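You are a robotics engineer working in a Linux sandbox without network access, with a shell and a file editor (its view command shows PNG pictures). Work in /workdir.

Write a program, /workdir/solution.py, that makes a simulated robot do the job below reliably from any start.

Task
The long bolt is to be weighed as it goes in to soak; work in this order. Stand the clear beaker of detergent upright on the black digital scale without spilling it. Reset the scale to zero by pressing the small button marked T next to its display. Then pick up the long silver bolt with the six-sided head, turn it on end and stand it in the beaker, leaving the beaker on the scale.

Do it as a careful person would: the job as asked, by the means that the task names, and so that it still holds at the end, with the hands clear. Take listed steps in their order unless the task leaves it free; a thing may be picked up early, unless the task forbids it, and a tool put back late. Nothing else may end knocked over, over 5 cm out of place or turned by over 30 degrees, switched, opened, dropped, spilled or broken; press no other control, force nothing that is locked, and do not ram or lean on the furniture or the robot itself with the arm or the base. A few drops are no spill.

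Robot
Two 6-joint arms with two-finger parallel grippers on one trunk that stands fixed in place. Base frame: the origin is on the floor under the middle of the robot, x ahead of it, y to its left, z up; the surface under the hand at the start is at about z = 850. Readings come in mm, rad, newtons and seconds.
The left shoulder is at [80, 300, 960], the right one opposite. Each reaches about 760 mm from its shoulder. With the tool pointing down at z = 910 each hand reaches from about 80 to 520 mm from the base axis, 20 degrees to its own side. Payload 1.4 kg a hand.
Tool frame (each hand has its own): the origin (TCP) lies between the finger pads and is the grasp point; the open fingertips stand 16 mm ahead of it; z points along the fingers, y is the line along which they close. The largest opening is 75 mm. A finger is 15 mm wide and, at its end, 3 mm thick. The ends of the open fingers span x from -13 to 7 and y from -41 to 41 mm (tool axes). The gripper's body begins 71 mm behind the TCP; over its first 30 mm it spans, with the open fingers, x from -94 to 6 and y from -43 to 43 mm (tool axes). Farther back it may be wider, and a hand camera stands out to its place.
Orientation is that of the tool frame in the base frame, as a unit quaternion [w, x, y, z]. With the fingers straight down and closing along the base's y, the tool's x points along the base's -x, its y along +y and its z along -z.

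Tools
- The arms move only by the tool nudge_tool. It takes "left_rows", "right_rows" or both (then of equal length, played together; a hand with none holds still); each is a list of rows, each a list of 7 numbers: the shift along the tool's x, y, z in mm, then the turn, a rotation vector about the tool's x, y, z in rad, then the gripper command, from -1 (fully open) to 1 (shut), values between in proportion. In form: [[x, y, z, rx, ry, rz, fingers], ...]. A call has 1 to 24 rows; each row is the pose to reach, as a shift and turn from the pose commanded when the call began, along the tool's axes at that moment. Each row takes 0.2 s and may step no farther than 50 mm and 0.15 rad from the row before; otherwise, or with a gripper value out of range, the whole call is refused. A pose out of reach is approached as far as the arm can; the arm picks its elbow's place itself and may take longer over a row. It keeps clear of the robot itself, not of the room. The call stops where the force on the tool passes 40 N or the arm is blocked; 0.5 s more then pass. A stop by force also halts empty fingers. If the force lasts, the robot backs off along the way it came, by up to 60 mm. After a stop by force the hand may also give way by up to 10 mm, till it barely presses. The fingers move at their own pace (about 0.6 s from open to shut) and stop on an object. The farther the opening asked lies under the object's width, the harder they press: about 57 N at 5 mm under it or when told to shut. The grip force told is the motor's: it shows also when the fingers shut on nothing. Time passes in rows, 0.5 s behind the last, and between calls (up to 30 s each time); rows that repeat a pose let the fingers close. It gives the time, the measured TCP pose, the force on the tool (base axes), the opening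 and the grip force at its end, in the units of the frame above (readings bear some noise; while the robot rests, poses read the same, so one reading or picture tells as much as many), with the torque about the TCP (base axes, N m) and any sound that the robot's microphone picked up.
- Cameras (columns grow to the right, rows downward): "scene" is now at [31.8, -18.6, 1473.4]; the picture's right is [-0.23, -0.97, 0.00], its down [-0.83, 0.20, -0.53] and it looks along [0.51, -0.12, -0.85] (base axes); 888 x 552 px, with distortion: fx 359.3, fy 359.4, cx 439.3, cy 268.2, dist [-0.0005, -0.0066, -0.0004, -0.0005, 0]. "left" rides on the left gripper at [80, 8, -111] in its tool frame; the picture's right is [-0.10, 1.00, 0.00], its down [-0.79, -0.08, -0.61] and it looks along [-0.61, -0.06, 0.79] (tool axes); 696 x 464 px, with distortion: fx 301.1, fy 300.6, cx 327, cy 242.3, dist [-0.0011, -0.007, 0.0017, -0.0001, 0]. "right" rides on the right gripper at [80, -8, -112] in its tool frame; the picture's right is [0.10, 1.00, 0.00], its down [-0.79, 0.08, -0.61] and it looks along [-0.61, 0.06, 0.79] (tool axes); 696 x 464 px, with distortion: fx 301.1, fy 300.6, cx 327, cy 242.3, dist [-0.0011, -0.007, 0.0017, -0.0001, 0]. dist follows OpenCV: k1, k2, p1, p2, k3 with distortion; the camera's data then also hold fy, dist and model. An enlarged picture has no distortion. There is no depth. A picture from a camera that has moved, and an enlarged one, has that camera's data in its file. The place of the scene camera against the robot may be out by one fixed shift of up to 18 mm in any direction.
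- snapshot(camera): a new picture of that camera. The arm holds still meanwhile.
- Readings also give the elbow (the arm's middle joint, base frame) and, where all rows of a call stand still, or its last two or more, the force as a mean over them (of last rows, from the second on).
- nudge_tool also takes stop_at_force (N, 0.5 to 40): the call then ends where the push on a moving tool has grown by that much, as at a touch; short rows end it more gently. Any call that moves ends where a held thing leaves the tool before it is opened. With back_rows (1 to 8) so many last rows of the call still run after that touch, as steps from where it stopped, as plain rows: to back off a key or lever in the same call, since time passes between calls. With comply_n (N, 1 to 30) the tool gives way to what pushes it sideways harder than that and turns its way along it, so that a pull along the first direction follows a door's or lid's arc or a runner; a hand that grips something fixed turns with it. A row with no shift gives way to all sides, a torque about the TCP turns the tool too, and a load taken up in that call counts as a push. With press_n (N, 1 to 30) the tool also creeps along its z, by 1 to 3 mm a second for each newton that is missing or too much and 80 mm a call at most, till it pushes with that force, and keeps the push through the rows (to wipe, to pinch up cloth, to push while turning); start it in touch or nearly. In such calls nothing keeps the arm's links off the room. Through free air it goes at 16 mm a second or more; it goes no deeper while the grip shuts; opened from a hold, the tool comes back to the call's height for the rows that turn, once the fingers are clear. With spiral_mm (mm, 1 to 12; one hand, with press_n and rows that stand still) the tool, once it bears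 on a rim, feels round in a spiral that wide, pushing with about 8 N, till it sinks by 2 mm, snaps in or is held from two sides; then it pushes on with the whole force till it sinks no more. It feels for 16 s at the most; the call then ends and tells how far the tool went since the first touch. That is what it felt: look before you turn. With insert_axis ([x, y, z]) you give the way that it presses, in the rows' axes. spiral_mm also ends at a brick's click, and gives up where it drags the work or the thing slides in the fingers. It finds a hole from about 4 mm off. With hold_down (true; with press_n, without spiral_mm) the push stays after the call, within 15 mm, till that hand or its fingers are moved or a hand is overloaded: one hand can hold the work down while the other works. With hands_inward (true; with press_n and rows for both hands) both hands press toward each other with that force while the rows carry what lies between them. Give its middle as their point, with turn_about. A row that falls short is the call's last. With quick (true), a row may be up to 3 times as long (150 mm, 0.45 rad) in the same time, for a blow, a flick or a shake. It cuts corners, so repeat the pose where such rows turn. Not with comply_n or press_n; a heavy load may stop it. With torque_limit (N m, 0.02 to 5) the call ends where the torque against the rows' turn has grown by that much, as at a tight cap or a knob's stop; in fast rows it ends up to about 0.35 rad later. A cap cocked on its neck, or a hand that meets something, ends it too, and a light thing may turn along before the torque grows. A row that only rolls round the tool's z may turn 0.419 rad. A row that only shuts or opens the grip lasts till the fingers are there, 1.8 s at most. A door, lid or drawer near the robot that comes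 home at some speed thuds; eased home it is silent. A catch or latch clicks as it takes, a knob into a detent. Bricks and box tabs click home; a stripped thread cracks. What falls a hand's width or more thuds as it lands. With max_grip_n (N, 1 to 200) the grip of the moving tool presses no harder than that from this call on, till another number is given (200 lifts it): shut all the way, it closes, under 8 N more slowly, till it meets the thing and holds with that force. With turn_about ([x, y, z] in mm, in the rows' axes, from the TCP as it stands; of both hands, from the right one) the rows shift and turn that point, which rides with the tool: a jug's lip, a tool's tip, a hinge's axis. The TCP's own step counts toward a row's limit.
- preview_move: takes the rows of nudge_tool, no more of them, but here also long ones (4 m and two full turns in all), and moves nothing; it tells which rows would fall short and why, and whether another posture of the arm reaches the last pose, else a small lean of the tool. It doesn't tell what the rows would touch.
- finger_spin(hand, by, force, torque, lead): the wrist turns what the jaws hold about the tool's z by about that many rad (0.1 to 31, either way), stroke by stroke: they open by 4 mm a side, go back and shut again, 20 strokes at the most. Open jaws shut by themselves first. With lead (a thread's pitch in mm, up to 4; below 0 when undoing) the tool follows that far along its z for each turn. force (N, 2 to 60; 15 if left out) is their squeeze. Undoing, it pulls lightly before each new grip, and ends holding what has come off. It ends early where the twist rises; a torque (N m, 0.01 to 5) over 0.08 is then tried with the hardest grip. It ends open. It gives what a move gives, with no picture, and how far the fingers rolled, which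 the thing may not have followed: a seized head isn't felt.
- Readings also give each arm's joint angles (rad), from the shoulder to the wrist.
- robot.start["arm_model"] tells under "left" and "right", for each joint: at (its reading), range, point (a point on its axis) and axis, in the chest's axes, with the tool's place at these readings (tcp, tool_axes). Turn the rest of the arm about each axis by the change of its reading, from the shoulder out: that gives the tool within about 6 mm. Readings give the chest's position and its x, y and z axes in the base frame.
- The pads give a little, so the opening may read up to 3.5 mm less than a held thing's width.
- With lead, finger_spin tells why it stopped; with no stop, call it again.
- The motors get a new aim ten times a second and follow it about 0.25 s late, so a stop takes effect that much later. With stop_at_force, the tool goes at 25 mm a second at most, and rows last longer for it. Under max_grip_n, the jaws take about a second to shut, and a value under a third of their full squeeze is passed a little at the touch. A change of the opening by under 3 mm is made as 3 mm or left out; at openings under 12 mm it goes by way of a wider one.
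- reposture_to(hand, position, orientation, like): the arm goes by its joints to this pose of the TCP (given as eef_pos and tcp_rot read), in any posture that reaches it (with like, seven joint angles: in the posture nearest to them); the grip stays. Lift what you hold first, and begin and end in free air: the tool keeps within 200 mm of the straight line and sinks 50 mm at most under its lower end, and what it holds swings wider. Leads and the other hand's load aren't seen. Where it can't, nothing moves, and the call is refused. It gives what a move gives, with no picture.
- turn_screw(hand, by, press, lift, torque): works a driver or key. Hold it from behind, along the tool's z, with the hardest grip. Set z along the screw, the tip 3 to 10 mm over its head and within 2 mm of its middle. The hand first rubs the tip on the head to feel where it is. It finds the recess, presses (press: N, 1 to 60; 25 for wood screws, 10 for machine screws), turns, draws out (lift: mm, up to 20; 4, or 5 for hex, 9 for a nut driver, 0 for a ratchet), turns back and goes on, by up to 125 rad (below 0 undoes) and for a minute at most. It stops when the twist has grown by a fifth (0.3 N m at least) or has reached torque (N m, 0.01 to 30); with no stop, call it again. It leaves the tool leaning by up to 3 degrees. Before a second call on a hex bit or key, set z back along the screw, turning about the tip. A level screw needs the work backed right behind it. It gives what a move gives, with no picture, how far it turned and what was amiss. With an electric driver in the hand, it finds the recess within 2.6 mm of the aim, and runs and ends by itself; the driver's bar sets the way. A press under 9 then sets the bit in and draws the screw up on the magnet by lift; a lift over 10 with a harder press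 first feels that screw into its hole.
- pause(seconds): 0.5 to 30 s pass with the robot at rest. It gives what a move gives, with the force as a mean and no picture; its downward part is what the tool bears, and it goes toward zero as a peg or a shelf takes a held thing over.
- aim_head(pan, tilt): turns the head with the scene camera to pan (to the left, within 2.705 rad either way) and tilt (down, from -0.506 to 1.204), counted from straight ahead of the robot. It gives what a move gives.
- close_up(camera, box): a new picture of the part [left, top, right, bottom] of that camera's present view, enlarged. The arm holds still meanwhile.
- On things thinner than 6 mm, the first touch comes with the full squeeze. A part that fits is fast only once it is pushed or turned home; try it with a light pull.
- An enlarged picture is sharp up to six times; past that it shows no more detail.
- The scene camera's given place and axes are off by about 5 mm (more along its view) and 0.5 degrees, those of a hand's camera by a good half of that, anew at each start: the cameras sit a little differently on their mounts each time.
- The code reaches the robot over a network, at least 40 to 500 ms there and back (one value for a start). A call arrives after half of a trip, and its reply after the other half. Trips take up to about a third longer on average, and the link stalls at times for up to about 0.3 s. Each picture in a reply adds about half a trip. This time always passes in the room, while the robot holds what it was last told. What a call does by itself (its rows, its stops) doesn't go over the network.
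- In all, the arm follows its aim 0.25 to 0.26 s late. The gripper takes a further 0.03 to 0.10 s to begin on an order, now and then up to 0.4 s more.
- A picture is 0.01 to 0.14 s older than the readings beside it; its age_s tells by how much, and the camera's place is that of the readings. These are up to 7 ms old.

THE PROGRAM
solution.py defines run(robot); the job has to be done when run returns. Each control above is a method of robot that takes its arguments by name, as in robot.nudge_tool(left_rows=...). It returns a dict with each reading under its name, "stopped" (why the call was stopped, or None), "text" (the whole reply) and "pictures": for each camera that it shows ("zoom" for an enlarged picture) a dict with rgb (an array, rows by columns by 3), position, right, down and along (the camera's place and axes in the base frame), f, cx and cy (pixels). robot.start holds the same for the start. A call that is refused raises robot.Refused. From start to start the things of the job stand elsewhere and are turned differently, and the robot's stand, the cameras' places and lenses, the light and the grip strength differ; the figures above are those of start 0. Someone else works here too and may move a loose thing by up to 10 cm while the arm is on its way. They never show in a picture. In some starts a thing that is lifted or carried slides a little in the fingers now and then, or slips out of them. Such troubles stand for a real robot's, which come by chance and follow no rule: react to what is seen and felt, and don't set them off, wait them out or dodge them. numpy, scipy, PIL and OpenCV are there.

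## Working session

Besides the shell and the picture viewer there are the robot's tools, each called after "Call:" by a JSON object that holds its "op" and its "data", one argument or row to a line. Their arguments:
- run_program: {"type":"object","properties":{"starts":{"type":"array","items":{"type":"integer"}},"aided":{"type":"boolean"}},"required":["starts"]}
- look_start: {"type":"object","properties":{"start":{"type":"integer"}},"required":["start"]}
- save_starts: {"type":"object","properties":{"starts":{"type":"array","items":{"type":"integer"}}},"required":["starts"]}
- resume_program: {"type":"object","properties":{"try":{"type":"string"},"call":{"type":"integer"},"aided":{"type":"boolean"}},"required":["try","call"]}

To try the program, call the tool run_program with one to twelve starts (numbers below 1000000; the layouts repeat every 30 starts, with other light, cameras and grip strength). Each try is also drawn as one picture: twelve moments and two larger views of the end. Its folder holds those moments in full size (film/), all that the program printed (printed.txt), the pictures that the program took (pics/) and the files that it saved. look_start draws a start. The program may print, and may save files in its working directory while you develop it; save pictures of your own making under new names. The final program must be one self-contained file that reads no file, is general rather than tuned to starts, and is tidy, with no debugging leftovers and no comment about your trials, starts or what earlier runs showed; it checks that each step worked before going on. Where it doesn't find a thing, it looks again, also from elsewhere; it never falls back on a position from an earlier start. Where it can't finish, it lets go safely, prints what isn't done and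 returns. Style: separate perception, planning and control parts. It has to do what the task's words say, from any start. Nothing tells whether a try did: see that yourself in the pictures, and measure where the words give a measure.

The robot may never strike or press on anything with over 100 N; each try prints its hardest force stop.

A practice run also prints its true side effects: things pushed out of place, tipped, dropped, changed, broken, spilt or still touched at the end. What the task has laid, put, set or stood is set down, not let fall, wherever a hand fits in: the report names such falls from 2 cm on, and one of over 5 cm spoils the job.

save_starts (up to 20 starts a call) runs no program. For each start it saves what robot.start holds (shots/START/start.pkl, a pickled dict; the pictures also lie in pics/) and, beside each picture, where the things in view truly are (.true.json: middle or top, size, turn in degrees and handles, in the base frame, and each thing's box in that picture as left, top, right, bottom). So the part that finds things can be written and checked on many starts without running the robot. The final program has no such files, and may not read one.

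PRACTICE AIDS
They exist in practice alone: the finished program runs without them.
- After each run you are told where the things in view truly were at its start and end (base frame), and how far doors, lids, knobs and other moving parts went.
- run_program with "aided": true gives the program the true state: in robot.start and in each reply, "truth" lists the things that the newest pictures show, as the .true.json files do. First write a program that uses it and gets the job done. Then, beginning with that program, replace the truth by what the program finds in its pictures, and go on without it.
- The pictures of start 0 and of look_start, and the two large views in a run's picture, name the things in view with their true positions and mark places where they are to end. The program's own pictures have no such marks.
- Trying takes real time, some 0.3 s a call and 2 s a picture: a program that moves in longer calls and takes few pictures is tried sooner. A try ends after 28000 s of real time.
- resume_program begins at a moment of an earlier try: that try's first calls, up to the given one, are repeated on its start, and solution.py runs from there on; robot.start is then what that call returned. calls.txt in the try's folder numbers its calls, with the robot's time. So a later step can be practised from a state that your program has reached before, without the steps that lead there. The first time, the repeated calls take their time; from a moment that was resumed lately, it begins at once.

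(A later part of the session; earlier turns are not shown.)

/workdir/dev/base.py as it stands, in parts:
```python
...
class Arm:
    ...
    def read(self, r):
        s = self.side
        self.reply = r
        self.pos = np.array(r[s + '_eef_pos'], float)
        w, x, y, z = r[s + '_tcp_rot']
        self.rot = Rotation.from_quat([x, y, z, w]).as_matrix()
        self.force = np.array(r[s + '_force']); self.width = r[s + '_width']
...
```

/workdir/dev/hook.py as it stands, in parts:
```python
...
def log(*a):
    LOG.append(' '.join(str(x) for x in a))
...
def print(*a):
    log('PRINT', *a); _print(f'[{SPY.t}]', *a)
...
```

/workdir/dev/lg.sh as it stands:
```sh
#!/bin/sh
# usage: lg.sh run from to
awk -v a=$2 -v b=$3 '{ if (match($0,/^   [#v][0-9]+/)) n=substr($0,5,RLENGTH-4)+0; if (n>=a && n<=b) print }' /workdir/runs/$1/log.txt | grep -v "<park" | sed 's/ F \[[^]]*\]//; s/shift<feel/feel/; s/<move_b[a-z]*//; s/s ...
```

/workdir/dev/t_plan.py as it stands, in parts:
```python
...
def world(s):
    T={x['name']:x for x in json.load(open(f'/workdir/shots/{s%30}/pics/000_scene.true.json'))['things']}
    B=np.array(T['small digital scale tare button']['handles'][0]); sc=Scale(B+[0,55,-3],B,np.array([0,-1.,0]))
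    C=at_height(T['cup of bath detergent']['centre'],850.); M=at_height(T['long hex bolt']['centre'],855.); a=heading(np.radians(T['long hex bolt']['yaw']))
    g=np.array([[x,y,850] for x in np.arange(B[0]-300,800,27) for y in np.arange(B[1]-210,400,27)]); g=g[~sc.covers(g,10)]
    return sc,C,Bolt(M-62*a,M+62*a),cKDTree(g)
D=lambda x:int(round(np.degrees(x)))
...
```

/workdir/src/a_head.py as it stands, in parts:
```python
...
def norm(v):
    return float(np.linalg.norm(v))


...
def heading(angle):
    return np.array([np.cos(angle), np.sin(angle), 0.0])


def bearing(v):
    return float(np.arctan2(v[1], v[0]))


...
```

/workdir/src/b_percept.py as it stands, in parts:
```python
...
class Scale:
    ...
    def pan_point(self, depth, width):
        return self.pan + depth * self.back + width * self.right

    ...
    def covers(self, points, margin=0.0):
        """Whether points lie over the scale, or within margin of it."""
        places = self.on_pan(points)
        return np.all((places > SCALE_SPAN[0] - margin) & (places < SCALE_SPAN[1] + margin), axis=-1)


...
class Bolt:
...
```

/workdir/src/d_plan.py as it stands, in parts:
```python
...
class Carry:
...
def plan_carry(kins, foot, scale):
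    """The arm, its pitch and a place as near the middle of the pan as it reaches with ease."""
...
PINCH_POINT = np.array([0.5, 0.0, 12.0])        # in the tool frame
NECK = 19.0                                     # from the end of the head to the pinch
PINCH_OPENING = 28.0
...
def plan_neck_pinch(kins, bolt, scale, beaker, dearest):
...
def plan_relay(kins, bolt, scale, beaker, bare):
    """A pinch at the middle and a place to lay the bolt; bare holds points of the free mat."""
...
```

Call:
{"op": "run_program", "data": {
  "starts": [4,8,10,14,15,16,17,18],
  "aided": true
}}

```text
start 4: the program ran to its end; ended at 296 s after 195 calls; force stops 0; side effects: none; picture: runs/011_start4/film.png
truly, at the start (base frame, mm): cup of bath detergent middle [495.0, 118.0, 897.0], turned 78.0 degrees; small digital scale pan top [728.0, -80.0, 868.0], turned -90.0 degrees; small digital scale tare button middle [624.0, -135.0, 869.0], slid to -0.0 (shut 0.0, open 2.0); long hex bolt middle [514.0, -104.0, 856.0], turned 78.0 degrees; face gear middle [555.0, -410.0, 857.0], turned -90.0 degrees; scorched armature middle [470.0, -600.0, 871.0], turned -90.0 degrees; crank gear in the case middle [714.0, 356.0, 917.0], turned to -0.0 degrees (shut 0.0, open 360.0); grease brush middle [395.0, -620.0, 858.0], turned -90.0 degrees; new armature middle [545.0, -600.0, 871.0], turned -90.0 degrees; hammer gear case middle [770.0, 256.0, 894.0], turned -67.0 degrees; hammer plug middle [687.0, 516.0, 866.0], turned -60.0 degrees; small digital scale middle [710.0, -80.0, 859.0], turned -90.0 degrees; hammer armature middle [796.0, 409.0, 893.0], turned to -0.0 degrees (shut 0.0, open 360.0)
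truly, at the end (base frame, mm): cup of bath detergent middle [720.0, -88.0, 915.0], turned 63.0 degrees; small digital scale pan top [728.0, -80.0, 868.0], turned -90.0 degrees; small digital scale tare button middle [624.0, -135.0, 869.0], slid to -0.0 (shut 0.0, open 2.0); long hex bolt middle [715.0, -86.0, 927.0], turned 7.0 degrees; face gear middle [555.0, -410.0, 857.0], turned -90.0 degrees; scorched armature middle [470.0, -600.0, 871.0], turned -90.0 degrees; grease brush middle [395.0, -620.0, 858.0], turned -90.0 degrees; new armature middle [545.0, -600.0, 871.0], turned -90.0 degrees; crank gear in the case middle [714.0, 356.0, 917.0], turned to -0.0 degrees (shut 0.0, open 360.0); ball bearing started in its seat middle [675.0, -450.0, 872.0], slid to 0.0 (shut 0.0, open 6.0); motor end shield middle [675.0, -450.0, 860.0], turned -90.0 degrees; hammer plug middle [687.0, 516.0, 866.0], turned -60.0 degrees
truly, parts that move: small digital scale tare button slides from 0 (shut) to 2 (open) mm: -0 at the start, -0 to 0.3 on the way, -0 at the end; crank gear in the case turns from 0 (shut) to 360 (open) degrees: -0 at the start, -0 to -0 on the way, -0 at the end; hammer armature turns from 0 (shut) to 360 (open) degrees: -0 at the start, -0 to -0 on the way, -0 at the end; press ram slides from 0 (shut) to 32 (open) mm: 0 at the start, 0 to 0 on the way, 0 at the end; ball bearing started in its seat slides from 0 (shut) to 6 (open) mm: 0 at the start, 0 to 0 on the way, 0 at the end; bit case lid turns from 0 (shut) to 170 (open) degrees: -0 at the start, -0 to -0 on the way, -0 at the end; press lever turns from 0 (shut) to 140 (open) degrees: -0 at the start, -0 to -0 on the way, -0 at the end
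[158.3] Looking again: the bolt is no longer where it was.
end 293.6 195

start 8: the program ran to its end; ended at 202 s after 137 calls; force stops 0; side effects: none; picture: runs/011_start8/film.png
truly, at the start (base frame, mm): cup of bath detergent middle [428.0, 170.0, 897.0], turned 35.0 degrees; small digital scale pan top [678.0, -30.0, 868.0], turned -90.0 degrees; small digital scale tare button middle [574.0, -85.0, 869.0], slid to -0.0 (shut 0.0, open 2.0); long hex bolt middle [537.0, -236.0, 856.0], turned 96.0 degrees; face gear middle [505.0, -360.0, 857.0], turned -90.0 degrees; motor end shield middle [625.0, -400.0, 860.0], turned -90.0 degrees; scorched armature middle [420.0, -550.0, 871.0], turned -90.0 degrees; new armature middle [495.0, -550.0, 871.0], turned -90.0 degrees; grease brush middle [345.0, -570.0, 858.0], turned -90.0 degrees; hammer gear case middle [720.0, 306.0, 894.0], turned -67.0 degrees; hammer plug middle [637.0, 566.0, 866.0], turned -60.0 degrees; small digital scale middle [660.0, -30.0, 859.0], turned -90.0 degrees; fuse test key middle [621.0, -606.0, 880.0], slid to -0.0 (shut 0.0, open 2.0); hammer armature middle [746.0, 459.0, 893.0], turned to -0.0 degrees (shut 0.0, open 360.0); press ram middle [790.0, -320.0, 1042.0], slid to 0.0 (shut 0.0, open 32.0); armature tester switch middle [729.0, -594.0, 885.0], turned to -9.0 degrees (shut -9.0, open 9.0)
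truly, at the end (base frame, mm): cup of bath detergent middle [671.0, -31.0, 915.0], turned 9.0 degrees; small digital scale pan top [678.0, -30.0, 868.0], turned -90.0 degrees; small digital scale tare button middle [574.0, -85.0, 869.0], slid to -0.0 (shut 0.0, open 2.0); long hex bolt middle [665.0, -30.0, 926.0], turned 28.0 degrees; scorched armature middle [420.0, -550.0, 871.0], turned -90.0 degrees; face gear middle [505.0, -360.0, 857.0], turned -90.0 degrees; new armature middle [495.0, -550.0, 871.0], turned -90.0 degrees; grease brush middle [345.0, -570.0, 858.0], turned -90.0 degrees; crank gear in the case middle [664.0, 406.0, 917.0], turned to -0.0 degrees (shut 0.0, open 360.0); ball bearing started in its seat middle [625.0, -400.0, 872.0], slid to 0.0 (shut 0.0, open 6.0); motor end shield middle [625.0, -400.0, 860.0], turned -90.0 degrees; fuse test key middle [621.0, -606.0, 880.0], slid to -0.0 (shut 0.0, open 2.0); hammer plug middle [637.0, 566.0, 866.0], turned -60.0 degrees; hammer gear case middle [720.0, 306.0, 894.0], turned -67.0 degrees; press ram middle [790.0, -320.0, 1042.0], slid to 0.0 (shut 0.0, open 32.0); hammer armature middle [746.0, 459.0, 893.0], turned to -0.0 degrees (shut 0.0, open 360.0)
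truly, parts that move: small digital scale tare button slides from 0 (shut) to 2 (open) mm: -0 at the start, -0 to 1.4 on the way, -0 at the end; fuse test key slides from 0 (shut) to 2 (open) mm: -0 at the start, -0 to -0 on the way, -0 at the end; hammer armature turns from 0 (shut) to 360 (open) degrees: -0 at the start, -0 to -0 on the way, -0 at the end; press ram slides from 0 (shut) to 32 (open) mm: 0 at the start, 0 to 0 on the way, 0 at the end; armature tester switch turns from -9 (shut) to 9 (open) degrees: -9 at the start, -9 to -9 on the way, -9 at the end; ball bearing started in its seat slides from 0 (shut) to 6 (open) mm: 0 at the start, 0 to 0 on the way, 0 at the end; crank gear in the case turns from 0 (shut) to 360 (open) degrees: -0 at the start, -0 to -0 on the way, -0 at the end; press lever turns from 0 (shut) to 140 (open) degrees: -0 at the start, -0 to -0 on the way, -0 at the end
end 199.6 137

start 10: the program ran to its end; ended at 284 s after 196 calls; force stops 0; side effects: none; picture: runs/011_start10/film.png
truly, at the start (base frame, mm): cup of bath detergent middle [462.0, 28.0, 897.0], turned -93.0 degrees; small digital scale pan top [678.0, -30.0, 868.0], turned -90.0 degrees; small digital scale tare button middle [574.0, -85.0, 869.0], slid to -0.0 (shut 0.0, open 2.0); long hex bolt middle [518.0, -205.0, 856.0], turned -145.0 degrees; face gear middle [505.0, -360.0, 857.0], turned -90.0 degrees; motor end shield middle [625.0, -400.0, 860.0], turned -90.0 degrees; scorched armature middle [420.0, -550.0, 871.0], turned -90.0 degrees; new armature middle [495.0, -550.0, 871.0], turned -90.0 degrees; grease brush middle [345.0, -570.0, 858.0], turned -90.0 degrees; hammer gear case middle [720.0, 306.0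, 894.0], turned -67.0 degrees; hammer plug middle [637.0, 566.0, 866.0], turned -60.0 degrees; small digital scale middle [660.0, -30.0, 859.0], turned -90.0 degrees; fuse test key middle [621.0, -606.0, 880.0], slid to -0.0 (shut 0.0, open 2.0); hammer armature middle [746.0, 459.0, 893.0], turned to -0.0 degrees (shut 0.0, open 360.0); press ram middle [790.0, -320.0, 1042.0], slid to 0.0 (shut 0.0, open 32.0); armature tester switch middle [729.0, -594.0, 885.0], turned to -9.0 degrees (shut -9.0, open 9.0)
truly, at the end (base frame, mm): cup of bath detergent middle [685.0, -27.0, 915.0], turned -109.0 degrees; small digital scale pan top [678.0, -30.0, 868.0], turned -90.0 degrees; small digital scale tare button middle [574.0, -85.0, 869.0], slid to -0.0 (shut 0.0, open 2.0); long hex bolt middle [680.0, -32.0, 927.0], turned 12.0 degrees; scorched armature middle [420.0, -550.0, 871.0], turned -90.0 degrees; face gear middle [505.0, -360.0, 857.0], turned -90.0 degrees; new armature middle [495.0, -550.0, 871.0], turned -90.0 degrees; grease brush middle [345.0, -570.0, 858.0], turned -90.0 degrees; crank gear in the case middle [664.0, 406.0, 917.0], turned to -0.0 degrees (shut 0.0, open 360.0); ball bearing started in its seat middle [625.0, -400.0, 872.0], slid to 0.0 (shut 0.0, open 6.0); motor end shield middle [625.0, -400.0, 860.0], turned -90.0 degrees; fuse test key middle [621.0, -606.0, 880.0], slid to -0.0 (shut 0.0, open 2.0); hammer plug middle [637.0, 566.0, 866.0], turned -60.0 degrees; hammer gear case middle [720.0, 306.0, 894.0], turned -67.0 degrees; press ram middle [790.0, -320.0, 1042.0], slid to 0.0 (shut 0.0, open 32.0)
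truly, parts that move: small digital scale tare button slides from 0 (shut) to 2 (open) mm: -0 at the start, -0 to 0.4 on the way, -0 at the end; fuse test key slides from 0 (shut) to 2 (open) mm: -0 at the start, -0 to -0 on the way, -0 at the end; hammer armature turns from 0 (shut) to 360 (open) degrees: -0 at the start, -0 to -0 on the way, -0 at the end; press ram slides from 0 (shut) to 32 (open) mm: 0 at the start, 0 to 0 on the way, 0 at the end; armature tester switch turns from -9 (shut) to 9 (open) degrees: -9 at the start, -9 to -9 on the way, -9 at the end; ball bearing started in its seat slides from 0 (shut) to 6 (open) mm: 0 at the start, 0 to 0 on the way, 0 at the end; crank gear in the case turns from 0 (shut) to 360 (open) degrees: -0 at the start, -0 to -0 on the way, -0 at the end; bit case lid turns from 0 (shut) to 170 (open) degrees: -0 at the start, -0 to -0 on the way, -0 at the end
[156.5] Looking again: the right arm was stopped: stopped in row 6 (right hand): the held thing left the tool; the commanded pose is now the measured one.
end 281.2 196

start 14: the program ran to its end; ended at 213 s after 134 calls; force stops 0; side effects: none; picture: runs/011_start14/film.png
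truly, at the start (base frame, mm): cup of bath detergent middle [530.0, 154.0, 897.0], turned -173.0 degrees; small digital scale pan top [678.0, -30.0, 868.0], turned -90.0 degrees; small digital scale tare button middle [574.0, -85.0, 869.0], slid to -0.0 (shut 0.0, open 2.0); long hex bolt middle [456.0, -112.0, 856.0], turned 123.0 degrees; face gear middle [505.0, -360.0, 857.0], turned -90.0 degrees; scorched armature middle [420.0, -550.0, 871.0], turned -90.0 degrees; new armature middle [495.0, -550.0, 871.0], turned -90.0 degrees; grease brush middle [345.0, -570.0, 858.0], turned -90.0 degrees; hammer gear case middle [720.0, 306.0, 894.0], turned -67.0 degrees; hammer plug middle [637.0, 566.0, 866.0], turned -60.0 degrees; small digital scale middle [660.0, -30.0, 859.0], turned -90.0 degrees; hammer armature middle [746.0, 459.0, 893.0], turned to -0.0 degrees (shut 0.0, open 360.0); press ram middle [790.0, -320.0, 1042.0], slid to 0.0 (shut 0.0, open 32.0); armature tester switch middle [729.0, -594.0, 885.0], turned to -9.0 degrees (shut -9.0, open 9.0); flange screw middle [842.0, 344.0, 856.0], turned 94.0 degrees
truly, at the end (base frame, mm): cup of bath detergent middle [684.0, -24.0, 915.0], turned 158.0 degrees; small digital scale pan top [678.0, -30.0, 868.0], turned -90.0 degrees; small digital scale tare button middle [574.0, -85.0, 869.0], slid to -0.0 (shut 0.0, open 2.0); long hex bolt middle [689.0, -5.0, 933.0], turned -100.0 degrees; scorched armature middle [420.0, -550.0, 871.0], turned -90.0 degrees; face gear middle [505.0, -360.0, 857.0], turned -90.0 degrees; new armature middle [495.0, -550.0, 871.0], turned -90.0 degrees; grease brush middle [345.0, -570.0, 858.0], turned -90.0 degrees; crank gear in the case middle [664.0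, 406.0, 917.0], turned to -0.0 degrees (shut 0.0, open 360.0); ball bearing started in its seat middle [625.0, -400.0, 872.0], slid to 0.0 (shut 0.0, open 6.0); motor end shield middle [625.0, -400.0, 860.0], turned -90.0 degrees; hammer plug middle [637.0, 566.0, 866.0], turned -60.0 degrees; fuse test key middle [621.0, -606.0, 880.0], slid to -0.0 (shut 0.0, open 2.0); hammer gear case middle [720.0, 306.0, 894.0], turned -67.0 degrees; press ram middle [790.0, -320.0, 1042.0], slid to 0.0 (shut 0.0, open 32.0); hammer armature middle [746.0, 459.0, 893.0], turned to -0.0 degrees (shut 0.0, open 360.0)
truly, parts that move: small digital scale tare button slides from 0 (shut) to 2 (open) mm: -0 at the start, -0 to 0.6 on the way, -0 at the end; hammer armature turns from 0 (shut) to 360 (open) degrees: -0 at the start, -0 to -0 on the way, -0 at the end; press ram slides from 0 (shut) to 32 (open) mm: 0 at the start, 0 to 0 on the way, 0 at the end; armature tester switch turns from -9 (shut) to 9 (open) degrees: -9 at the start, -9 to -9 on the way, -9 at the end; ball bearing started in its seat slides from 0 (shut) to 6 (open) mm: 0 at the start, 0 to 0 on the way, 0 at the end; crank gear in the case turns from 0 (shut) to 360 (open) degrees: -0 at the start, -0 to -0 on the way, -0 at the end; fuse test key slides from 0 (shut) to 2 (open) mm: -0 at the start, -0 to -0 on the way, -0 at the end; press lever turns from 0 (shut) to 140 (open) degrees: -0 at the start, -0 to -0 on the way, -0 at the end
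end 209.7 134

start 15: the program ran to its end; ended at 171 s after 132 calls; force stops 0; side effects: none; picture: runs/011_start15/film.png
truly, at the start (base frame, mm): cup of bath detergent middle [546.0, 142.0, 897.0], turned -85.0 degrees; small digital scale pan top [678.0, -130.0, 868.0], turned -90.0 degrees; small digital scale tare button middle [574.0, -185.0, 869.0], slid to -0.0 (shut 0.0, open 2.0); long hex bolt middle [401.0, -137.0, 856.0], turned 112.0 degrees; face gear middle [505.0, -460.0, 857.0], turned -90.0 degrees; crank gear in the case middle [664.0, 306.0, 917.0], turned to -0.0 degrees (shut 0.0, open 360.0); hammer plug middle [637.0, 466.0, 866.0], turned -60.0 degrees; ball bearing started in its seat middle [625.0, -500.0, 872.0], slid to 0.0 (shut 0.0, open 6.0); motor end shield middle [625.0, -500.0, 860.0], turned -90.0 degrees; hammer gear case middle [720.0, 206.0, 894.0], turned -67.0 degrees; small digital scale middle [660.0, -130.0, 859.0], turned -90.0 degrees; hammer armature middle [746.0, 359.0, 893.0], turned to -0.0 degrees (shut 0.0, open 360.0); hammer cord middle [680.0, 626.0, 862.0]; press ram middle [790.0, -420.0, 1042.0], slid to 0.0 (shut 0.0, open 32.0); flange screw middle [842.0, 244.0, 856.0], turned 94.0 degrees
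truly, at the end (base frame, mm): cup of bath detergent middle [685.0, -125.0, 915.0], turned -118.0 degrees; small digital scale pan top [678.0, -130.0, 868.0], turned -90.0 degrees; small digital scale tare button middle [574.0, -185.0, 869.0], slid to -0.0 (shut 0.0, open 2.0); long hex bolt middle [678.0, -128.0, 926.0], turned 28.0 degrees; face gear middle [505.0, -460.0, 857.0], turned -90.0 degrees; scorched armature middle [420.0, -650.0, 871.0], turned -90.0 degrees; crank gear in the case middle [664.0, 306.0, 917.0], turned to -0.0 degrees (shut 0.0, open 360.0); ball bearing started in its seat middle [625.0, -500.0, 872.0], slid to 0.0 (shut 0.0, open 6.0); new armature middle [495.0, -650.0, 871.0], turned -90.0 degrees; hammer plug middle [637.0, 466.0, 866.0], turned -60.0 degrees; motor end shield middle [625.0, -500.0, 860.0], turned -90.0 degrees; grease brush middle [345.0, -670.0, 858.0], turned -90.0 degrees; press ram middle [790.0, -420.0, 1042.0], slid to 0.0 (shut 0.0, open 32.0); hammer gear case middle [720.0, 206.0, 894.0], turned -67.0 degrees; hammer armature middle [746.0, 359.0, 893.0], turned to -0.0 degrees (shut 0.0, open 360.0)
truly, parts that move: small digital scale tare button slides from 0 (shut) to 2 (open) mm: -0 at the start, -0 to 0.3 on the way, -0 at the end; crank gear in the case turns from 0 (shut) to 360 (open) degrees: -0 at the start, -0 to -0 on the way, -0 at the end; ball bearing started in its seat slides from 0 (shut) to 6 (open) mm: 0 at the start, 0 to 0 on the way, 0 at the end; hammer armature turns from 0 (shut) to 360 (open) degrees: -0 at the start, -0 to -0 on the way, -0 at the end; press ram slides from 0 (shut) to 32 (open) mm: 0 at the start, 0 to 0 on the way, 0 at the end; bit case lid turns from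 0 (shut) to 170 (open) degrees: -0 at the start, -0 to -0 on the way, -0 at the end; press lever turns from 0 (shut) to 140 (open) degrees: -0 at the start, -0 to -0 on the way, -0 at the end
end 169.2 132

start 16: the program ran to its end; ended at 202 s after 137 calls; force stops 0; side effects: none; picture: runs/011_start16/film.png
truly, at the start (base frame, mm): cup of bath detergent middle [474.0, 52.0, 897.0], turned -2.0 degrees; small digital scale pan top [678.0, -30.0, 868.0], turned -90.0 degrees; small digital scale tare button middle [574.0, -85.0, 869.0], slid to -0.0 (shut 0.0, open 2.0); long hex bolt middle [360.0, -111.0, 856.0], turned -101.0 degrees; face gear middle [505.0, -360.0, 857.0], turned -90.0 degrees; motor end shield middle [625.0, -400.0, 860.0], turned -90.0 degrees; scorched armature middle [420.0, -550.0, 871.0], turned -90.0 degrees; new armature middle [495.0, -550.0, 871.0], turned -90.0 degrees; grease brush middle [345.0, -570.0, 858.0], turned -90.0 degrees; hammer gear case middle [720.0, 306.0, 894.0], turned -67.0 degrees; hammer plug middle [637.0, 566.0, 866.0], turned -60.0 degrees; small digital scale middle [660.0, -30.0, 859.0], turned -90.0 degrees; fuse test key middle [621.0, -606.0, 880.0], slid to -0.0 (shut 0.0, open 2.0); hammer armature middle [746.0, 459.0, 893.0], turned to -0.0 degrees (shut 0.0, open 360.0); press ram middle [790.0, -320.0, 1042.0], slid to 0.0 (shut 0.0, open 32.0); armature tester switch middle [729.0, -594.0, 885.0], turned to -9.0 degrees (shut -9.0, open 9.0)
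truly, at the end (base frame, mm): cup of bath detergent middle [682.0, -30.0, 915.0], turned -19.0 degrees; small digital scale pan top [678.0, -30.0, 868.0], turned -90.0 degrees; small digital scale tare button middle [574.0, -85.0, 869.0], slid to -0.0 (shut 0.0, open 2.0); long hex bolt middle [686.0, -26.0, 928.0], turned -103.0 degrees; scorched armature middle [420.0, -550.0, 871.0], turned -90.0 degrees; face gear middle [505.0, -360.0, 857.0], turned -90.0 degrees; new armature middle [495.0, -550.0, 871.0], turned -90.0 degrees; grease brush middle [345.0, -570.0, 858.0], turned -90.0 degrees; crank gear in the case middle [664.0, 406.0, 917.0], turned to -0.0 degrees (shut 0.0, open 360.0); ball bearing started in its seat middle [625.0, -400.0, 872.0], slid to 0.0 (shut 0.0, open 6.0); motor end shield middle [625.0, -400.0, 860.0], turned -90.0 degrees; hammer plug middle [637.0, 566.0, 866.0], turned -60.0 degrees; fuse test key middle [621.0, -606.0, 880.0], slid to -0.0 (shut 0.0, open 2.0); hammer gear case middle [720.0, 306.0, 894.0], turned -67.0 degrees; press ram middle [790.0, -320.0, 1042.0], slid to 0.0 (shut 0.0, open 32.0); hammer armature middle [746.0, 459.0, 893.0], turned to -0.0 degrees (shut 0.0, open 360.0)
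truly, parts that move: small digital scale tare button slides from 0 (shut) to 2 (open) mm: -0 at the start, -0 to 2 on the way, -0 at the end; fuse test key slides from 0 (shut) to 2 (open) mm: -0 at the start, -0 to -0 on the way, -0 at the end; hammer armature turns from 0 (shut) to 360 (open) degrees: -0 at the start, -0 to -0 on the way, -0 at the end; press ram slides from 0 (shut) to 32 (open) mm: 0 at the start, 0 to 0 on the way, 0 at the end; armature tester switch turns from -9 (shut) to 9 (open) degrees: -9 at the start, -9 to -9 on the way, -9 at the end; crank gear in the case turns from 0 (shut) to 360 (open) degrees: -0 at the start, -0 to -0 on the way, -0 at the end; ball bearing started in its seat slides from 0 (shut) to 6 (open) mm: 0 at the start, 0 to 0 on the way, 0 at the end; bit case lid turns from 0 (shut) to 170 (open) degrees: -0 at the start, -0 to -0 on the way, -0 at the end
end 199.3 137

start 17: the program ran to its end; ended at 220 s after 191 calls; force stops 0; side effects: none; picture: runs/011_start17/film.png
truly, at the start (base frame, mm): cup of bath detergent middle [448.0, 148.0, 897.0], turned 80.0 degrees; small digital scale pan top [678.0, -30.0, 868.0], turned -90.0 degrees; small digital scale tare button middle [574.0, -85.0, 869.0], slid to -0.0 (shut 0.0, open 2.0); long hex bolt middle [423.0, -257.0, 856.0], turned -168.0 degrees; face gear middle [505.0, -360.0, 857.0], turned -90.0 degrees; ball bearing started in its seat middle [625.0, -400.0, 872.0], slid to 0.0 (shut 0.0, open 6.0); scorched armature middle [420.0, -550.0, 871.0], turned -90.0 degrees; motor end shield middle [625.0, -400.0, 860.0], turned -90.0 degrees; new armature middle [495.0, -550.0, 871.0], turned -90.0 degrees; grease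 brush middle [345.0, -570.0, 858.0], turned -90.0 degrees; hammer gear case middle [720.0, 306.0, 894.0], turned -67.0 degrees; hammer plug middle [637.0, 566.0, 866.0], turned -60.0 degrees; fuse test key middle [621.0, -606.0, 880.0], slid to -0.0 (shut 0.0, open 2.0); small digital scale middle [660.0, -30.0, 859.0], turned -90.0 degrees; hammer armature middle [746.0, 459.0, 893.0], turned to -0.0 degrees (shut 0.0, open 360.0); press ram middle [790.0, -320.0, 1042.0], slid to 0.0 (shut 0.0, open 32.0)
truly, at the end (base frame, mm): cup of bath detergent middle [674.0, -33.0, 915.0], turned 63.0 degrees; small digital scale pan top [678.0, -30.0, 868.0], turned -90.0 degrees; small digital scale tare button middle [574.0, -85.0, 869.0], slid to -0.0 (shut 0.0, open 2.0); long hex bolt middle [669.0, -32.0, 927.0], turned 10.0 degrees; scorched armature middle [420.0, -550.0, 871.0], turned -90.0 degrees; face gear middle [505.0, -360.0, 857.0], turned -90.0 degrees; new armature middle [495.0, -550.0, 871.0], turned -90.0 degrees; grease brush middle [345.0, -570.0, 858.0], turned -90.0 degrees; crank gear in the case middle [664.0, 406.0, 917.0], turned to -0.0 degrees (shut 0.0, open 360.0); ball bearing started in its seat middle [625.0, -400.0, 872.0], slid to 0.0 (shut 0.0, open 6.0); motor end shield middle [625.0, -400.0, 860.0], turned -90.0 degrees; hammer plug middle [637.0, 566.0, 866.0], turned -60.0 degrees; fuse test key middle [621.0, -606.0, 880.0], slid to -0.0 (shut 0.0, open 2.0); hammer gear case middle [720.0, 306.0, 894.0], turned -67.0 degrees; press ram middle [790.0, -320.0, 1042.0], slid to 0.0 (shut 0.0, open 32.0); hammer armature middle [746.0, 459.0, 893.0], turned to -0.0 degrees (shut 0.0, open 360.0)
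truly, parts that move: small digital scale tare button slides from 0 (shut) to 2 (open) mm: -0 at the start, -0 to 0.3 on the way, -0 at the end; ball bearing started in its seat slides from 0 (shut) to 6 (open) mm: 0 at the start, 0 to 0 on the way, 0 at the end; fuse test key slides from 0 (shut) to 2 (open) mm: -0 at the start, -0 to -0 on the way, -0 at the end; hammer armature turns from 0 (shut) to 360 (open) degrees: -0 at the start, -0 to -0 on the way, -0 at the end; press ram slides from 0 (shut) to 32 (open) mm: 0 at the start, 0 to 0 on the way, 0 at the end; armature tester switch turns from -9 (shut) to 9 (open) degrees: -9 at the start, -9 to -9 on the way, -9 at the end; crank gear in the case turns from 0 (shut) to 360 (open) degrees: -0 at the start, -0 to -0 on the way, -0 at the end; bit case lid turns from 0 (shut) to 170 (open) degrees: -0 at the start, -0 to -0 on the way, -0 at the end
[112.3] Looking again: the bolt is no longer where it was.
end 219.6 191

start 18: the program ran to its end; ended at 324 s after 214 calls; force stops 0; side effects: none; picture: runs/011_start18/film.png
truly, at the start (base frame, mm): cup of bath detergent middle [436.0, 161.0, 897.0], turned -50.0 degrees; small digital scale pan top [728.0, -30.0, 868.0], turned -90.0 degrees; small digital scale tare button middle [624.0, -85.0, 869.0], slid to -0.0 (shut 0.0, open 2.0); long hex bolt middle [460.0, -62.0, 856.0], turned -123.0 degrees; face gear middle [555.0, -360.0, 857.0], turned -90.0 degrees; scorched armature middle [470.0, -550.0, 871.0], turned -90.0 degrees; grease brush middle [395.0, -570.0, 858.0], turned -90.0 degrees; new armature middle [545.0, -550.0, 871.0], turned -90.0 degrees; motor end shield middle [675.0, -400.0, 860.0],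 turned -90.0 degrees; crank gear in the case middle [714.0, 406.0, 917.0], turned to -0.0 degrees (shut 0.0, open 360.0); hammer gear case middle [770.0, 306.0, 894.0], turned -67.0 degrees; hammer plug middle [687.0, 566.0, 866.0], turned -60.0 degrees; fuse test key middle [671.0, -606.0, 880.0], slid to -0.0 (shut 0.0, open 2.0); small digital scale middle [710.0, -30.0, 859.0], turned -90.0 degrees; hammer armature middle [796.0, 459.0, 893.0], turned to -0.0 degrees (shut 0.0, open 360.0)
truly, at the end (base frame, mm): cup of bath detergent middle [712.0, -33.0, 915.0], turned -79.0 degrees; small digital scale pan top [728.0, -30.0, 868.0], turned -90.0 degrees; small digital scale tare button middle [624.0, -85.0, 869.0], slid to -0.0 (shut 0.0, open 2.0); long hex bolt middle [713.0, -27.0, 934.0], turned -156.0 degrees; scorched armature middle [470.0, -550.0, 871.0], turned -90.0 degrees; grease brush middle [395.0, -570.0, 858.0], turned -90.0 degrees; face gear middle [555.0, -360.0, 857.0], turned -90.0 degrees; new armature middle [545.0, -550.0, 871.0], turned -90.0 degrees; crank gear in the case middle [714.0, 406.0, 917.0], turned to -0.0 degrees (shut 0.0, open 360.0); ball bearing started in its seat middle [675.0, -400.0, 872.0], slid to 0.0 (shut 0.0, open 6.0); motor end shield middle [675.0, -400.0, 860.0], turned -90.0 degrees; fuse test key middle [671.0, -606.0, 880.0], slid to -0.0 (shut 0.0, open 2.0); hammer plug middle [687.0, 566.0, 866.0], turned -60.0 degrees
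truly, parts that move: small digital scale tare button slides from 0 (shut) to 2 (open) mm: -0 at the start, -0 to 1.4 on the way, -0 at the end; crank gear in the case turns from 0 (shut) to 360 (open) degrees: -0 at the start, -0 to -0 on the way, -0 at the end; fuse test key slides from 0 (shut) to 2 (open) mm: -0 at the start, -0 to -0 on the way, -0 at the end; hammer armature turns from 0 (shut) to 360 (open) degrees: -0 at the start, -0 to -0 on the way, -0 at the end; press ram slides from 0 (shut) to 32 (open) mm: 0 at the start, 0 to 0 on the way, 0 at the end; ball bearing started in its seat slides from 0 (shut) to 6 (open) mm: 0 at the start, 0 to 0 on the way, 0 at the end; bit case lid turns from 0 (shut) to 170 (open) degrees: -0 at the start, -0 to -0 on the way, -0 at the end; press lever turns from 0 (shut) to 140 (open) degrees: -0 at the start, -0 to -0 on the way, -0 at the end
[181.3] Looking again: the right arm was stopped: stopped in row 7 (right hand): the held thing left the tool; the commanded pose is now the measured one.
end 321.0 214
```

```bash
cd /workdir && for r in 011_start10 011_start18 011_start4 011_start17; do echo == $r; dev/lg.sh $r 0 400 | grep -B7 -A3 "^PRINT" | grep -v "feel<" | cut -c1-230; done
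```

```text
== 011_start10
 #106 152.3 r 2r [ 520. -201.4 867. ] p17 w 6.8 53.3 grip<take_bolt<relay_bolt 
 #107 154.5 r 7r [ 516.2 -202. 895.4] p15 w 6.8 52.8 move<take_bolt<relay_bolt |T bolt [514.0, -206.0, 884.0] y -146.0 tilt 2 [876.0, 892.0]
 #108 156.5 r 11r [ 484. -197.5 902.1] p11 w 0.0 41.0 travel<lay_bolt<relay_bolt stopped in row 6 (right hand): the held thing left the tool; the commanded pose is now the measured one ['stopped in row 6 (right hand): the held thi
PRINT Looking again: the right arm was stopped: stopped in row 6 (right hand): the held thing left the tool; the commanded pose is now the measured one.
 #109 158.4 r 5r [ 483.3 -198.1 946. ] p11 w 0.0 40.9 shift<clear_hands 
 v111 scene see_scale = find_scale Scale(btn [577.8 -82.8 871. ] zero None) = reads_zero True
 v112 scene overview
== 011_start18
 #119 178.6 r 2r [458.9 -56.2 867.6] p17 w 6.7 52.7 grip<take_bolt<relay_bolt |T bolt [456.0, -59.0, 856.0] y -123.0 tilt 0 [850.0, 863.0]
 #120 181.3 r 7r [461.9 -57.4 901.5] p16 w 0.0 41.1 move<take_bolt<relay_bolt stopped in row 7 (right hand): the held thing left the tool; the commanded pose is now the measured one ['stopped in row 7 (right hand): the held thing 
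PRINT Looking again: the right arm was stopped: stopped in row 7 (right hand): the held thing left the tool; the commanded pose is now the measured one.
 #121 183.2 r 5r [462. -58.7 945.1] p16 w 0.0 40.8 shift<clear_hands 
 v125 scene see_scale = find_scale Scale(btn [625.4 -85.3 871. ] zero None) = reads_zero True
 v126 scene overview
== 011_start4
 v097 scene overview
 v098 scene locate_beaker = fit_beaker [726.3 -93.5 868. ]
 v099 scene overview
 v100 scene locate_bolt = fit_bolt Bolt(mid [ 517.5 -109.7 855. ] y 78 len 124 axis [20.5 97.9 0. ]) = plan_neck_pinch Pinch(right at 19.0 s1 a20 b0)
 #101 154.8 r 13r [ 480.7 -263.8 1082.1] p49 w 75.1 0.0 travel<take_bolt 
 #102 158.3 r 13r [ 514.7 -137.1 928.4] p20 w 75.1 0.1 travel<take_bolt |T bolt [532.0, -43.0, 856.0] y 77.0 tilt 0 [850.0, 862.0]
 v103 right take_bolt = track_bolt None
PRINT Looking again: the bolt is no longer where it was. |T bolt [537.0, -26.0, 856.0] y 77.0 tilt 0 [850.0, 862.0]
 v106 scene see_scale = find_scale Scale(btn [ 627.6 -140.1 871. ] zero None) = reads_zero True
 v107 scene overview
 v108 scene locate_beaker = fit_beaker [726.3 -93.5 868. ]
== 011_start17
 v089 scene overview
 v090 scene locate_bolt = fit_bolt Bolt(mid [ 420.6 -266. 855. ] y -168 len 123 axis [-97.8 -20.8 0. ]) = plan_neck_pinch Pinch(right at 19.0 s1 a-4 b0)
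 #91 108.2 r 9r [ 428.6 -327.7 1056.3] p43 w 74.8 0.1 travel<take_bolt 
 #92 110.4 r 8r [ 414.7 -267.2 933.6] p5 w 74.8 0.1 travel<take_bolt 
 v093 right take_bolt = track_bolt Bolt(mid [ 417.7 -266.7 855. ] y -167 len 123 axis [-97.3 -23.2 0. ])
 #94 112.3 r 5r [ 458. -257.3 888.7] p4 w 50.8 0.1 move<take_bolt |T bolt [447.0, -168.0, 856.0] y -173.0 tilt 0 [850.0, 862.0]
 v095 right take_bolt = track_bolt None
PRINT Looking again: the bolt is no longer where it was.
 #96 114.5 r 5r [ 458.5 -256.3 928.1] p3 w 26.8 0.1 shift<clear_hands 
 v099 scene see_scale = find_scale Scale(btn [571.9 -93.5 871. ] zero None) = reads_zero True
 v100 scene overview
```

```bash
cd /workdir && cat > dev/stat.py <<'E'
import re,sys,glob
import numpy as np
for f in sorted(glob.glob(f'/workdir/runs/{sys.argv[1]}/log.txt')):
    L=open(f).read().split('\n'); ctx=''; cups=[]; out=[]; clicks=[]; tip=[]
    for l in L:
        m=re.match(r'\s+#(\d+) \S+ (\w) \d+r \[(.*?)\] p(\d+) F \[(.*?)\] w (\S+) (\S+) (\S*)',l)
        if m:
            ctx=m.group(8); w=float(m.group(6))
            if 'click' in l: clicks.append(ctx.split('<')[-1]+'#'+m.group(1))
            if ctx.startswith('grip<take_bolt'): out.append('w%.1f'%w)
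        m=re.match(r'\s+TRUTH cup \[(.*?)\] yaw \S+ tilt (\d+) \[(.*?),',l)
        if m: cups.append((ctx,int(m.group(2)),float(m.group(3)),eval('['+m.group(1)+']')))
        m=re.search(r'plan_carry Carry(.*)',l)
        if m: out.append(m.group(1))
        m=re.search(r'plan_neck_pinch Pinch\((\w+) at \S+ s1 (.*)\)',l)
        if m: out.append(m.group(1)[0]+' '+m.group(2))
        if 'plan_relay' in l: out.append('relay')
        m=re.search(r'find_held_bolt Bolt\(mid \[(.*?)\].*axis \[(.*?)\]',l)
        if m:
            mid=np.array(m.group(1).split(),float); ax=np.array(m.group(2).split(),float)/100
            out.append('neck%.0f/%.0f°'%(62-(mid-[0.5,0,12])@ax,np.degrees(np.arctan2(ax[2],ax[0]))))
    c=[x for x in cups if 'carry_beaker' in x[0] and 'feel' not in x[0]]
    after=[x for x in cups if 'insert_bolt' in x[0] or 'press' in x[0] or 'take' in x[0]]
    sh=max([np.linalg.norm(np.subtract(x[3],after[0][3])) for x in after],default=0)
    print(f.split('/')[-2][4:],'tilt',max([x[1] for x in cups],default=0),'z',[int(x[2]-850) for x in c],*out,clicks,'cupshift%.0f'%sh)
E
python dev/stat.py '01[01]*'
```

```text
start10 tilt 0 z [] [] cupshift0
start11 tilt 3 z [19, 36, 50, 39, 44, 41, 38, 38] (left p60 -5 0) relay w6.8 l a20 b0 w0.0 w28.0 l a20 b0 w7.2 neck17/21° ['press_tare#77'] cupshift0
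start12 tilt 3 z [-1, 28, 36, 41, 52, 38, 38, 38] (right p64 -5 0) relay w6.7 r a14 b0 w7.1 neck20/15° ['press_tare#100'] cupshift0
start13 tilt 3 z [-1, 26, 35, 40, 38, 50, 43, 35, 36, 38, 54, 49, 43, 38] (right p76 -36 20) r a14 b0 w7.4 neck18/18° ['press_tare#105'] cupshift0
start4 tilt 5 z [-1, 34, 53, 45, 41, 40, 40, 40, 40] (right p66 -10 10) relay relay relay relay relay relay ['press_tare#80'] cupshift0
start6 tilt 3 z [26, 41, 53, 47, 42, 42, 41] (left p60 0 0) r a20 b0 w0.0 w27.9 r a14 b-7 w7.0 neck21/17° ['press_tare#77'] cupshift0
start8 tilt 9 z [1, 20, 35, 35, 36, 46, 35, 34, 33] (right p58 0 0) r a14 b-7 w6.9 neck17/16° ['press_tare#76'] cupshift106
start9 tilt 5 z [2, 38, 56, 46, 46, 37, 40] (right p58 0 0) r a2 b-7 w6.9 neck23/2° ['press_tare#88'] cupshift0
start10 tilt 4 z [7, 35, 53, 42, 35, 40, 40] (right p60 0 0) relay w6.8 relay w7.1 r a14 b0 w6.8 neck18/16° ['press_tare#79'] cupshift0
start14 tilt 3 z [9, 20, 32, 38, 38, 53, 38, 38] (right p58 0 0) r a8 b0 w7.0 neck21/10° ['press_tare#81'] cupshift0
start15 tilt 3 z [15, 24, 26, 31, 38, 34, 34, 50, 45, 36, 36] (right p58 0 0) r a14 b0 w12.9 neck12/17° ['press_tare#81', 'press_tare#82'] cupshift0
start16 tilt 5 z [6, 33, 55, 42, 42, 38, 41] (right p60 0 0) r a2 b0 w12.9 neck17/1° ['press_tare#90'] cupshift0
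start17 tilt 4 z [4, 37, 48, 46, 37, 37, 40, 41] (right p60 0 0) r a-4 b0 relay w7.0 r a14 b0 w7.0 neck22/16° ['press_tare#80'] cupshift0
start18 tilt 4 z [-1, 26, 33, 34, 54, 41, 36, 37, 39] (right p66 -10 10) relay w6.7 relay w6.7 r a14 b0 w6.9 neck17/17° ['press_tare#93'] cupshift0
start4 tilt 5 z [-1, 31, 39, 39, 54, 44, 38, 37, 41, 42] (right p66 -10 10) r a20 b0 relay w6.7 r a14 b0 w7.0 neck17/16° ['press_tare#89'] cupshift0
start8 tilt 7 z [2, 16, 33, 34, 38, 40, 32, 33, 31, 24] (right p58 0 0) r a14 b-7 w7.0 neck10/15° ['press_tare#83'] cupshift0
```

```bash
cd /workdir && dev/lg.sh 011_start8 33 62 | cut -c1-170; dev/lg.sh 011_start15 77 85 | cut -c1-170
```

```text
 #33 51.5 r 1r [396.9 129.2 922.7] p58 w 75.0 0.0 move<close_in_on_beaker 
 #34 52.5 r 1r [394.5 130.7 922.2] p58 w 75.0 0.0 settle<close_in_on_beaker 
 #35 53.5 r 1r [396.1 131.3 925.3] p58 w 75.0 0.0 settle<close_in_on_beaker 
 v036 right sight_beaker = fit_beaker [430.7 177.8 861.7]
 #37 56.9 r 10r [430.6 178.9 931.1] p58 w 75.0 0.2 move 
 #38 57.9 r 1r [430.8 178.5 928. ] p58 w 75.0 0.0 settle 
 #39 60.2 r 2r [431.5 178.2 928.6] p58 w 67.9 20.5 grip |T cup [427.0, 170.0, 898.0] y 35.0 tilt 0 [850.0, 946.0]
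 #40 62.1 r 5r [428.1 173.1 934.3] p55 w 67.9 20.4 move<carry_beaker |T cup [422.0, 164.0, 903.0] y 35.0 tilt 4 [852.0, 953.0]
 #41 64.3 r 5r [431.3 176.5 947.7] p56 w 67.9 20.9 settle<carry_beaker |T cup [424.0, 169.0, 915.0] y 35.0 tilt 2 [866.0, 964.0]
 #42 65.9 r 4r [431.2 180.1 964.3] p58 w 67.9 20.8 settle<carry_beaker |T cup [426.0, 173.0, 931.0] y 36.0 tilt 0 [883.0, 979.0] |T cup [426.0, 174.0, 932.0] y 36.0 tilt 
 v043 right sight_beaker = fit_beaker [430.1 180.1 897.7]
 #44 69.1 r 9r [492.8 128.3 967.5] p59 w 67.9 21.1 move<carry_beaker |T cup [484.0, 125.0, 937.0] y 28.0 tilt 1 [888.0, 985.0]
 #45 70.2 r 1r [494.3 127.2 968.3] p59 w 67.9 20.7 settle<carry_beaker |T cup [486.0, 124.0, 938.0] y 28.0 tilt 1 [890.0, 986.0]
 #46 71.2 r 1r [495.2 126.7 960.2] p58 w 67.9 21.2 settle<carry_beaker |T cup [487.0, 123.0, 930.0] y 28.0 tilt 0 [882.0, 977.0]
 v047 right sight_beaker = fit_beaker [493.9 126.1 893. ]
 #48 74.4 r 9r [558.5 74.7 960. ] p58 w 67.9 20.9 move<carry_beaker |T cup [549.0, 73.0, 931.0] y 20.0 tilt 0 [883.0, 979.0]
 v049 right sight_beaker = fit_beaker [557.4 74.7 892.9]
 #50 77.6 r 9r [621.8 23.5 960.5] p58 w 67.6 26.3 move<carry_beaker |T cup [611.0, 23.0, 930.0] y 15.0 tilt 2 [881.0, 980.0]
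 v051 right sight_beaker = fit_beaker [620.1 23.3 892.7]
 #52 80.9 r 9r [684.5 -29.6 960.5] p58 w 67.6 25.7 move<carry_beaker |T cup [674.0, -29.0, 927.0] y 9.0 tilt 7 [874.0, 980.0]
 v053 right sight_beaker = fit_beaker [683.4 -29.4 890.7]
 #54 82.5 r 1r [684.9 -29.3 960.2] p58 w 67.6 26.2 feel<carry_beaker 
 #55 83.5 r 1r [685.6 -29.3 957.7] p58 w 67.6 25.7 feel<carry_beaker |T cup [675.0, -29.0, 925.0] y 9.0 tilt 7 [872.0, 978.0]
 #56 84.6 r 1r [686.4 -28.7 952.4] p58 w 67.6 26.4 feel<carry_beaker |T cup [675.0, -29.0, 919.0] y 9.0 tilt 7 [866.0, 972.0]
 #57 85.7 r 1r [689.4 -27.2 951.9] p60 w 67.6 26.3 feel<carry_beaker |T cup [679.0, -28.0, 919.0] y 9.0 tilt 7 [866.0, 971.0]
 #58 86.7 r 1r [689.5 -27.2 951.7] p60 w 67.6 25.9 feel<carry_beaker |T cup [679.0, -27.0, 919.0] y 9.0 tilt 7 [866.0, 971.0]
 #59 87.7 r 1r [688.9 -27.6 951.5] p61 w 67.6 26.0 feel<carry_beaker |T cup [679.0, -28.0, 919.0] y 9.0 tilt 7 [866.0, 972.0]
 #60 88.7 r 1r [688.7 -27.5 951.5] p62 w 67.6 25.8 feel<carry_beaker 
 #61 89.8 r 1r [688.4 -27.3 951.3] p63 w 67.6 25.7 feel<carry_beaker |T cup [678.0, -28.0, 919.0] y 9.0 tilt 7 [866.0, 972.0]
 #62 90.9 r 1r [688.2 -27.7 951.2] p64 w 67.6 25.8 feel<carry_beaker 

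 #77 102.0 r 1r [ 566.5 -183.7 895.8] p45 w 0.0 0.0 feel<press_tare 
 #78 102.9 r 1r [ 565.8 -183.6 892. ] p45 w 0.0 0.1 feel<press_tare 
 #79 103.8 r 1r [ 565.4 -183.6 887.9] p45 w 0.0 0.1 feel<press_tare 
 #80 104.8 r 1r [ 567.2 -183.4 886.5] p45 w 0.0 0.2 feel<press_tare 
 #81 105.7 r 1r [ 569.3 -182.3 885.9] p46 w 0.0 0.1 feel<press_tare ['heard: click']
 #82 107.4 r 5r [ 560.9 -184.2 915.4] p42 w 0.0 0.0 move<look_from<press_tare ['heard: click']
 #83 109.1 r 5r [ 565.7 -183.5 938.2] p44 w 0.0 0.1 settle<look_from 
 v084 right look_from = find_scale Scale(btn [ 574. -183.5 874.1] zero None) = reads_zero True
```

```bash
cd /workdir && cat dev/t_plan.py; nproc
```

```text
import sys,json,pickle,time
exec(''.join(open(f'/workdir/src/{n}.py').read() for n in ('a_head','b_percept','c_kin','d_plan')))
from scipy.spatial import cKDTree
np.set_printoptions(precision=0,suppress=True,linewidth=200)
S=pickle.load(open('/workdir/shots/0/start.pkl','rb'))
kins={s:Kinematics(S['arm_model'][s],np.array(S['chest position'])) for s in ('left','right')}
def world(s):
    T={x['name']:x for x in json.load(open(f'/workdir/shots/{s%30}/pics/000_scene.true.json'))['things']}
    B=np.array(T['small digital scale tare button']['handles'][0]); sc=Scale(B+[0,55,-3],B,np.array([0,-1.,0]))
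    C=at_height(T['cup of bath detergent']['centre'],850.); M=at_height(T['long hex bolt']['centre'],855.); a=heading(np.radians(T['long hex bolt']['yaw']))
    g=np.array([[x,y,850] for x in np.arange(B[0]-300,800,27) for y in np.arange(B[1]-210,400,27)]); g=g[~sc.covers(g,10)]
    return sc,C,Bolt(M-62*a,M+62*a),cKDTree(g)
D=lambda x:int(round(np.degrees(x)))
if __name__=='__main__':
  for s in range(int(sys.argv[1]),30):
    sc,C,bo,bare=world(s); t0=time.time()
    c=plan_carry(kins,C,sc)
    if c is None: print(s,'NO CARRY',C,sc.pan); continue
    k=kins[c.side]; spot=sc.pan_point(c.depth,c.width); p=plan_press(kins,sc,spot)
    out=f"{s} {c.side[0]} {D(c.pitch)} off({c.depth:.0f},{c.width:.0f}) sl {k.slack(beaker_hold(k,C,c.pitch,back=STAND_OFF),beaker_hold(k,C,c.pitch)):.2f} {k.slack(beaker_hold(k,spot,c.pitch)):.2f} | press {p[0][0]} {D(p[1])} | bolt {bo.middle[:2]} {D(bearing(bo.axis))}"
    pi=plan_neck_pinch(kins,bo,sc,spot,8)
    if pi is None:
        r=plan_relay(kins,bo,sc,spot,bare)
        if r is None: print(out,'NO RELAY'); continue
        out+=f" RELAY {r[0].side[0]} s{r[0].sense} a{D(r[0].slant)} b{D(r[0].cant)} c{r[0].cost(kins,bo,sc,spot):.1f} to {r[1].middle[:2]} {D(bearing(r[1].axis))}"; bo=r[1]; pi=plan_neck_pinch(kins,bo,sc,spot,8)
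    if pi is None: print(out,'NO NECK'); continue
    co,ins=plan_insertion(kins[pi.side],pi.held(bo),spot)
    print(out,f"NECK {pi.side[0]} a{D(pi.slant)} b{D(pi.cant)} c{pi.cost(kins,bo,sc,spot):.1f} ins {co:.1f} pitch {D(np.arccos(-ins.seated.rot[2,2]))} t{time.time()-t0:.1f}")
2
```

```bash
cd /workdir && sed -i 's/^NECK = 19.0 /NECK = 23.0 /' src/d_plan.py && cat > dev/t_plan2.py <<'E'
from t_plan import *
rng=np.random.default_rng(int(sys.argv[1])); n=dict(neck=0,relay=0,dear=0,none=0,nonext=0); tm=0
for k in range(int(sys.argv[2])):
    s=k%30; sc,C,bo,bare=world(s)
    c=plan_carry(kins,C,sc); spot=sc.pan_point(c.depth,c.width)
    while True:
        M=bo.middle+rng.uniform(50,100)*heading(rng.uniform(0,7)); a=heading(bearing(bo.axis)+rng.uniform(-.4,.4)); b=Bolt(M-62*a,M+62*a)
        pts=np.linspace(b.head,b.tip,7)
        if not sc.covers(pts,12).any() and pts[:,0].min()>sc.button[0]-290: break
    t0=time.time()
    if plan_neck_pinch(kins,b,sc,spot,5): n['neck']+=1; continue
    r=plan_relay(kins,b,sc,spot,cKDTree(np.vstack([bare.data,pts]))); tm=max(tm,time.time()-t0)
    if r:
        n['relay']+=1
        if not plan_neck_pinch(kins,r[1],sc,spot,5): n['nonext']+=1
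    elif plan_neck_pinch(kins,b,sc,spot,np.inf): n['dear']+=1
    else: n['none']+=1; print(s,'NONE',M[:2],D(bearing(a)),'btn',sc.button[:2])
print(n,tm)
E
cd dev; (timeout 560 python t_plan2.py 1 120 > /tmp/p1.txt &  timeout 560 python t_plan2.py 2 120 > /tmp/p2.txt; wait); cat /tmp/p1.txt /tmp/p2.txt
```

```text
{'neck': 79, 'relay': 41, 'dear': 0, 'none': 0, 'nonext': 0} 2.1101431846618652
{'neck': 70, 'relay': 50, 'dear': 0, 'none': 0, 'nonext': 0} 2.4759137630462646
```

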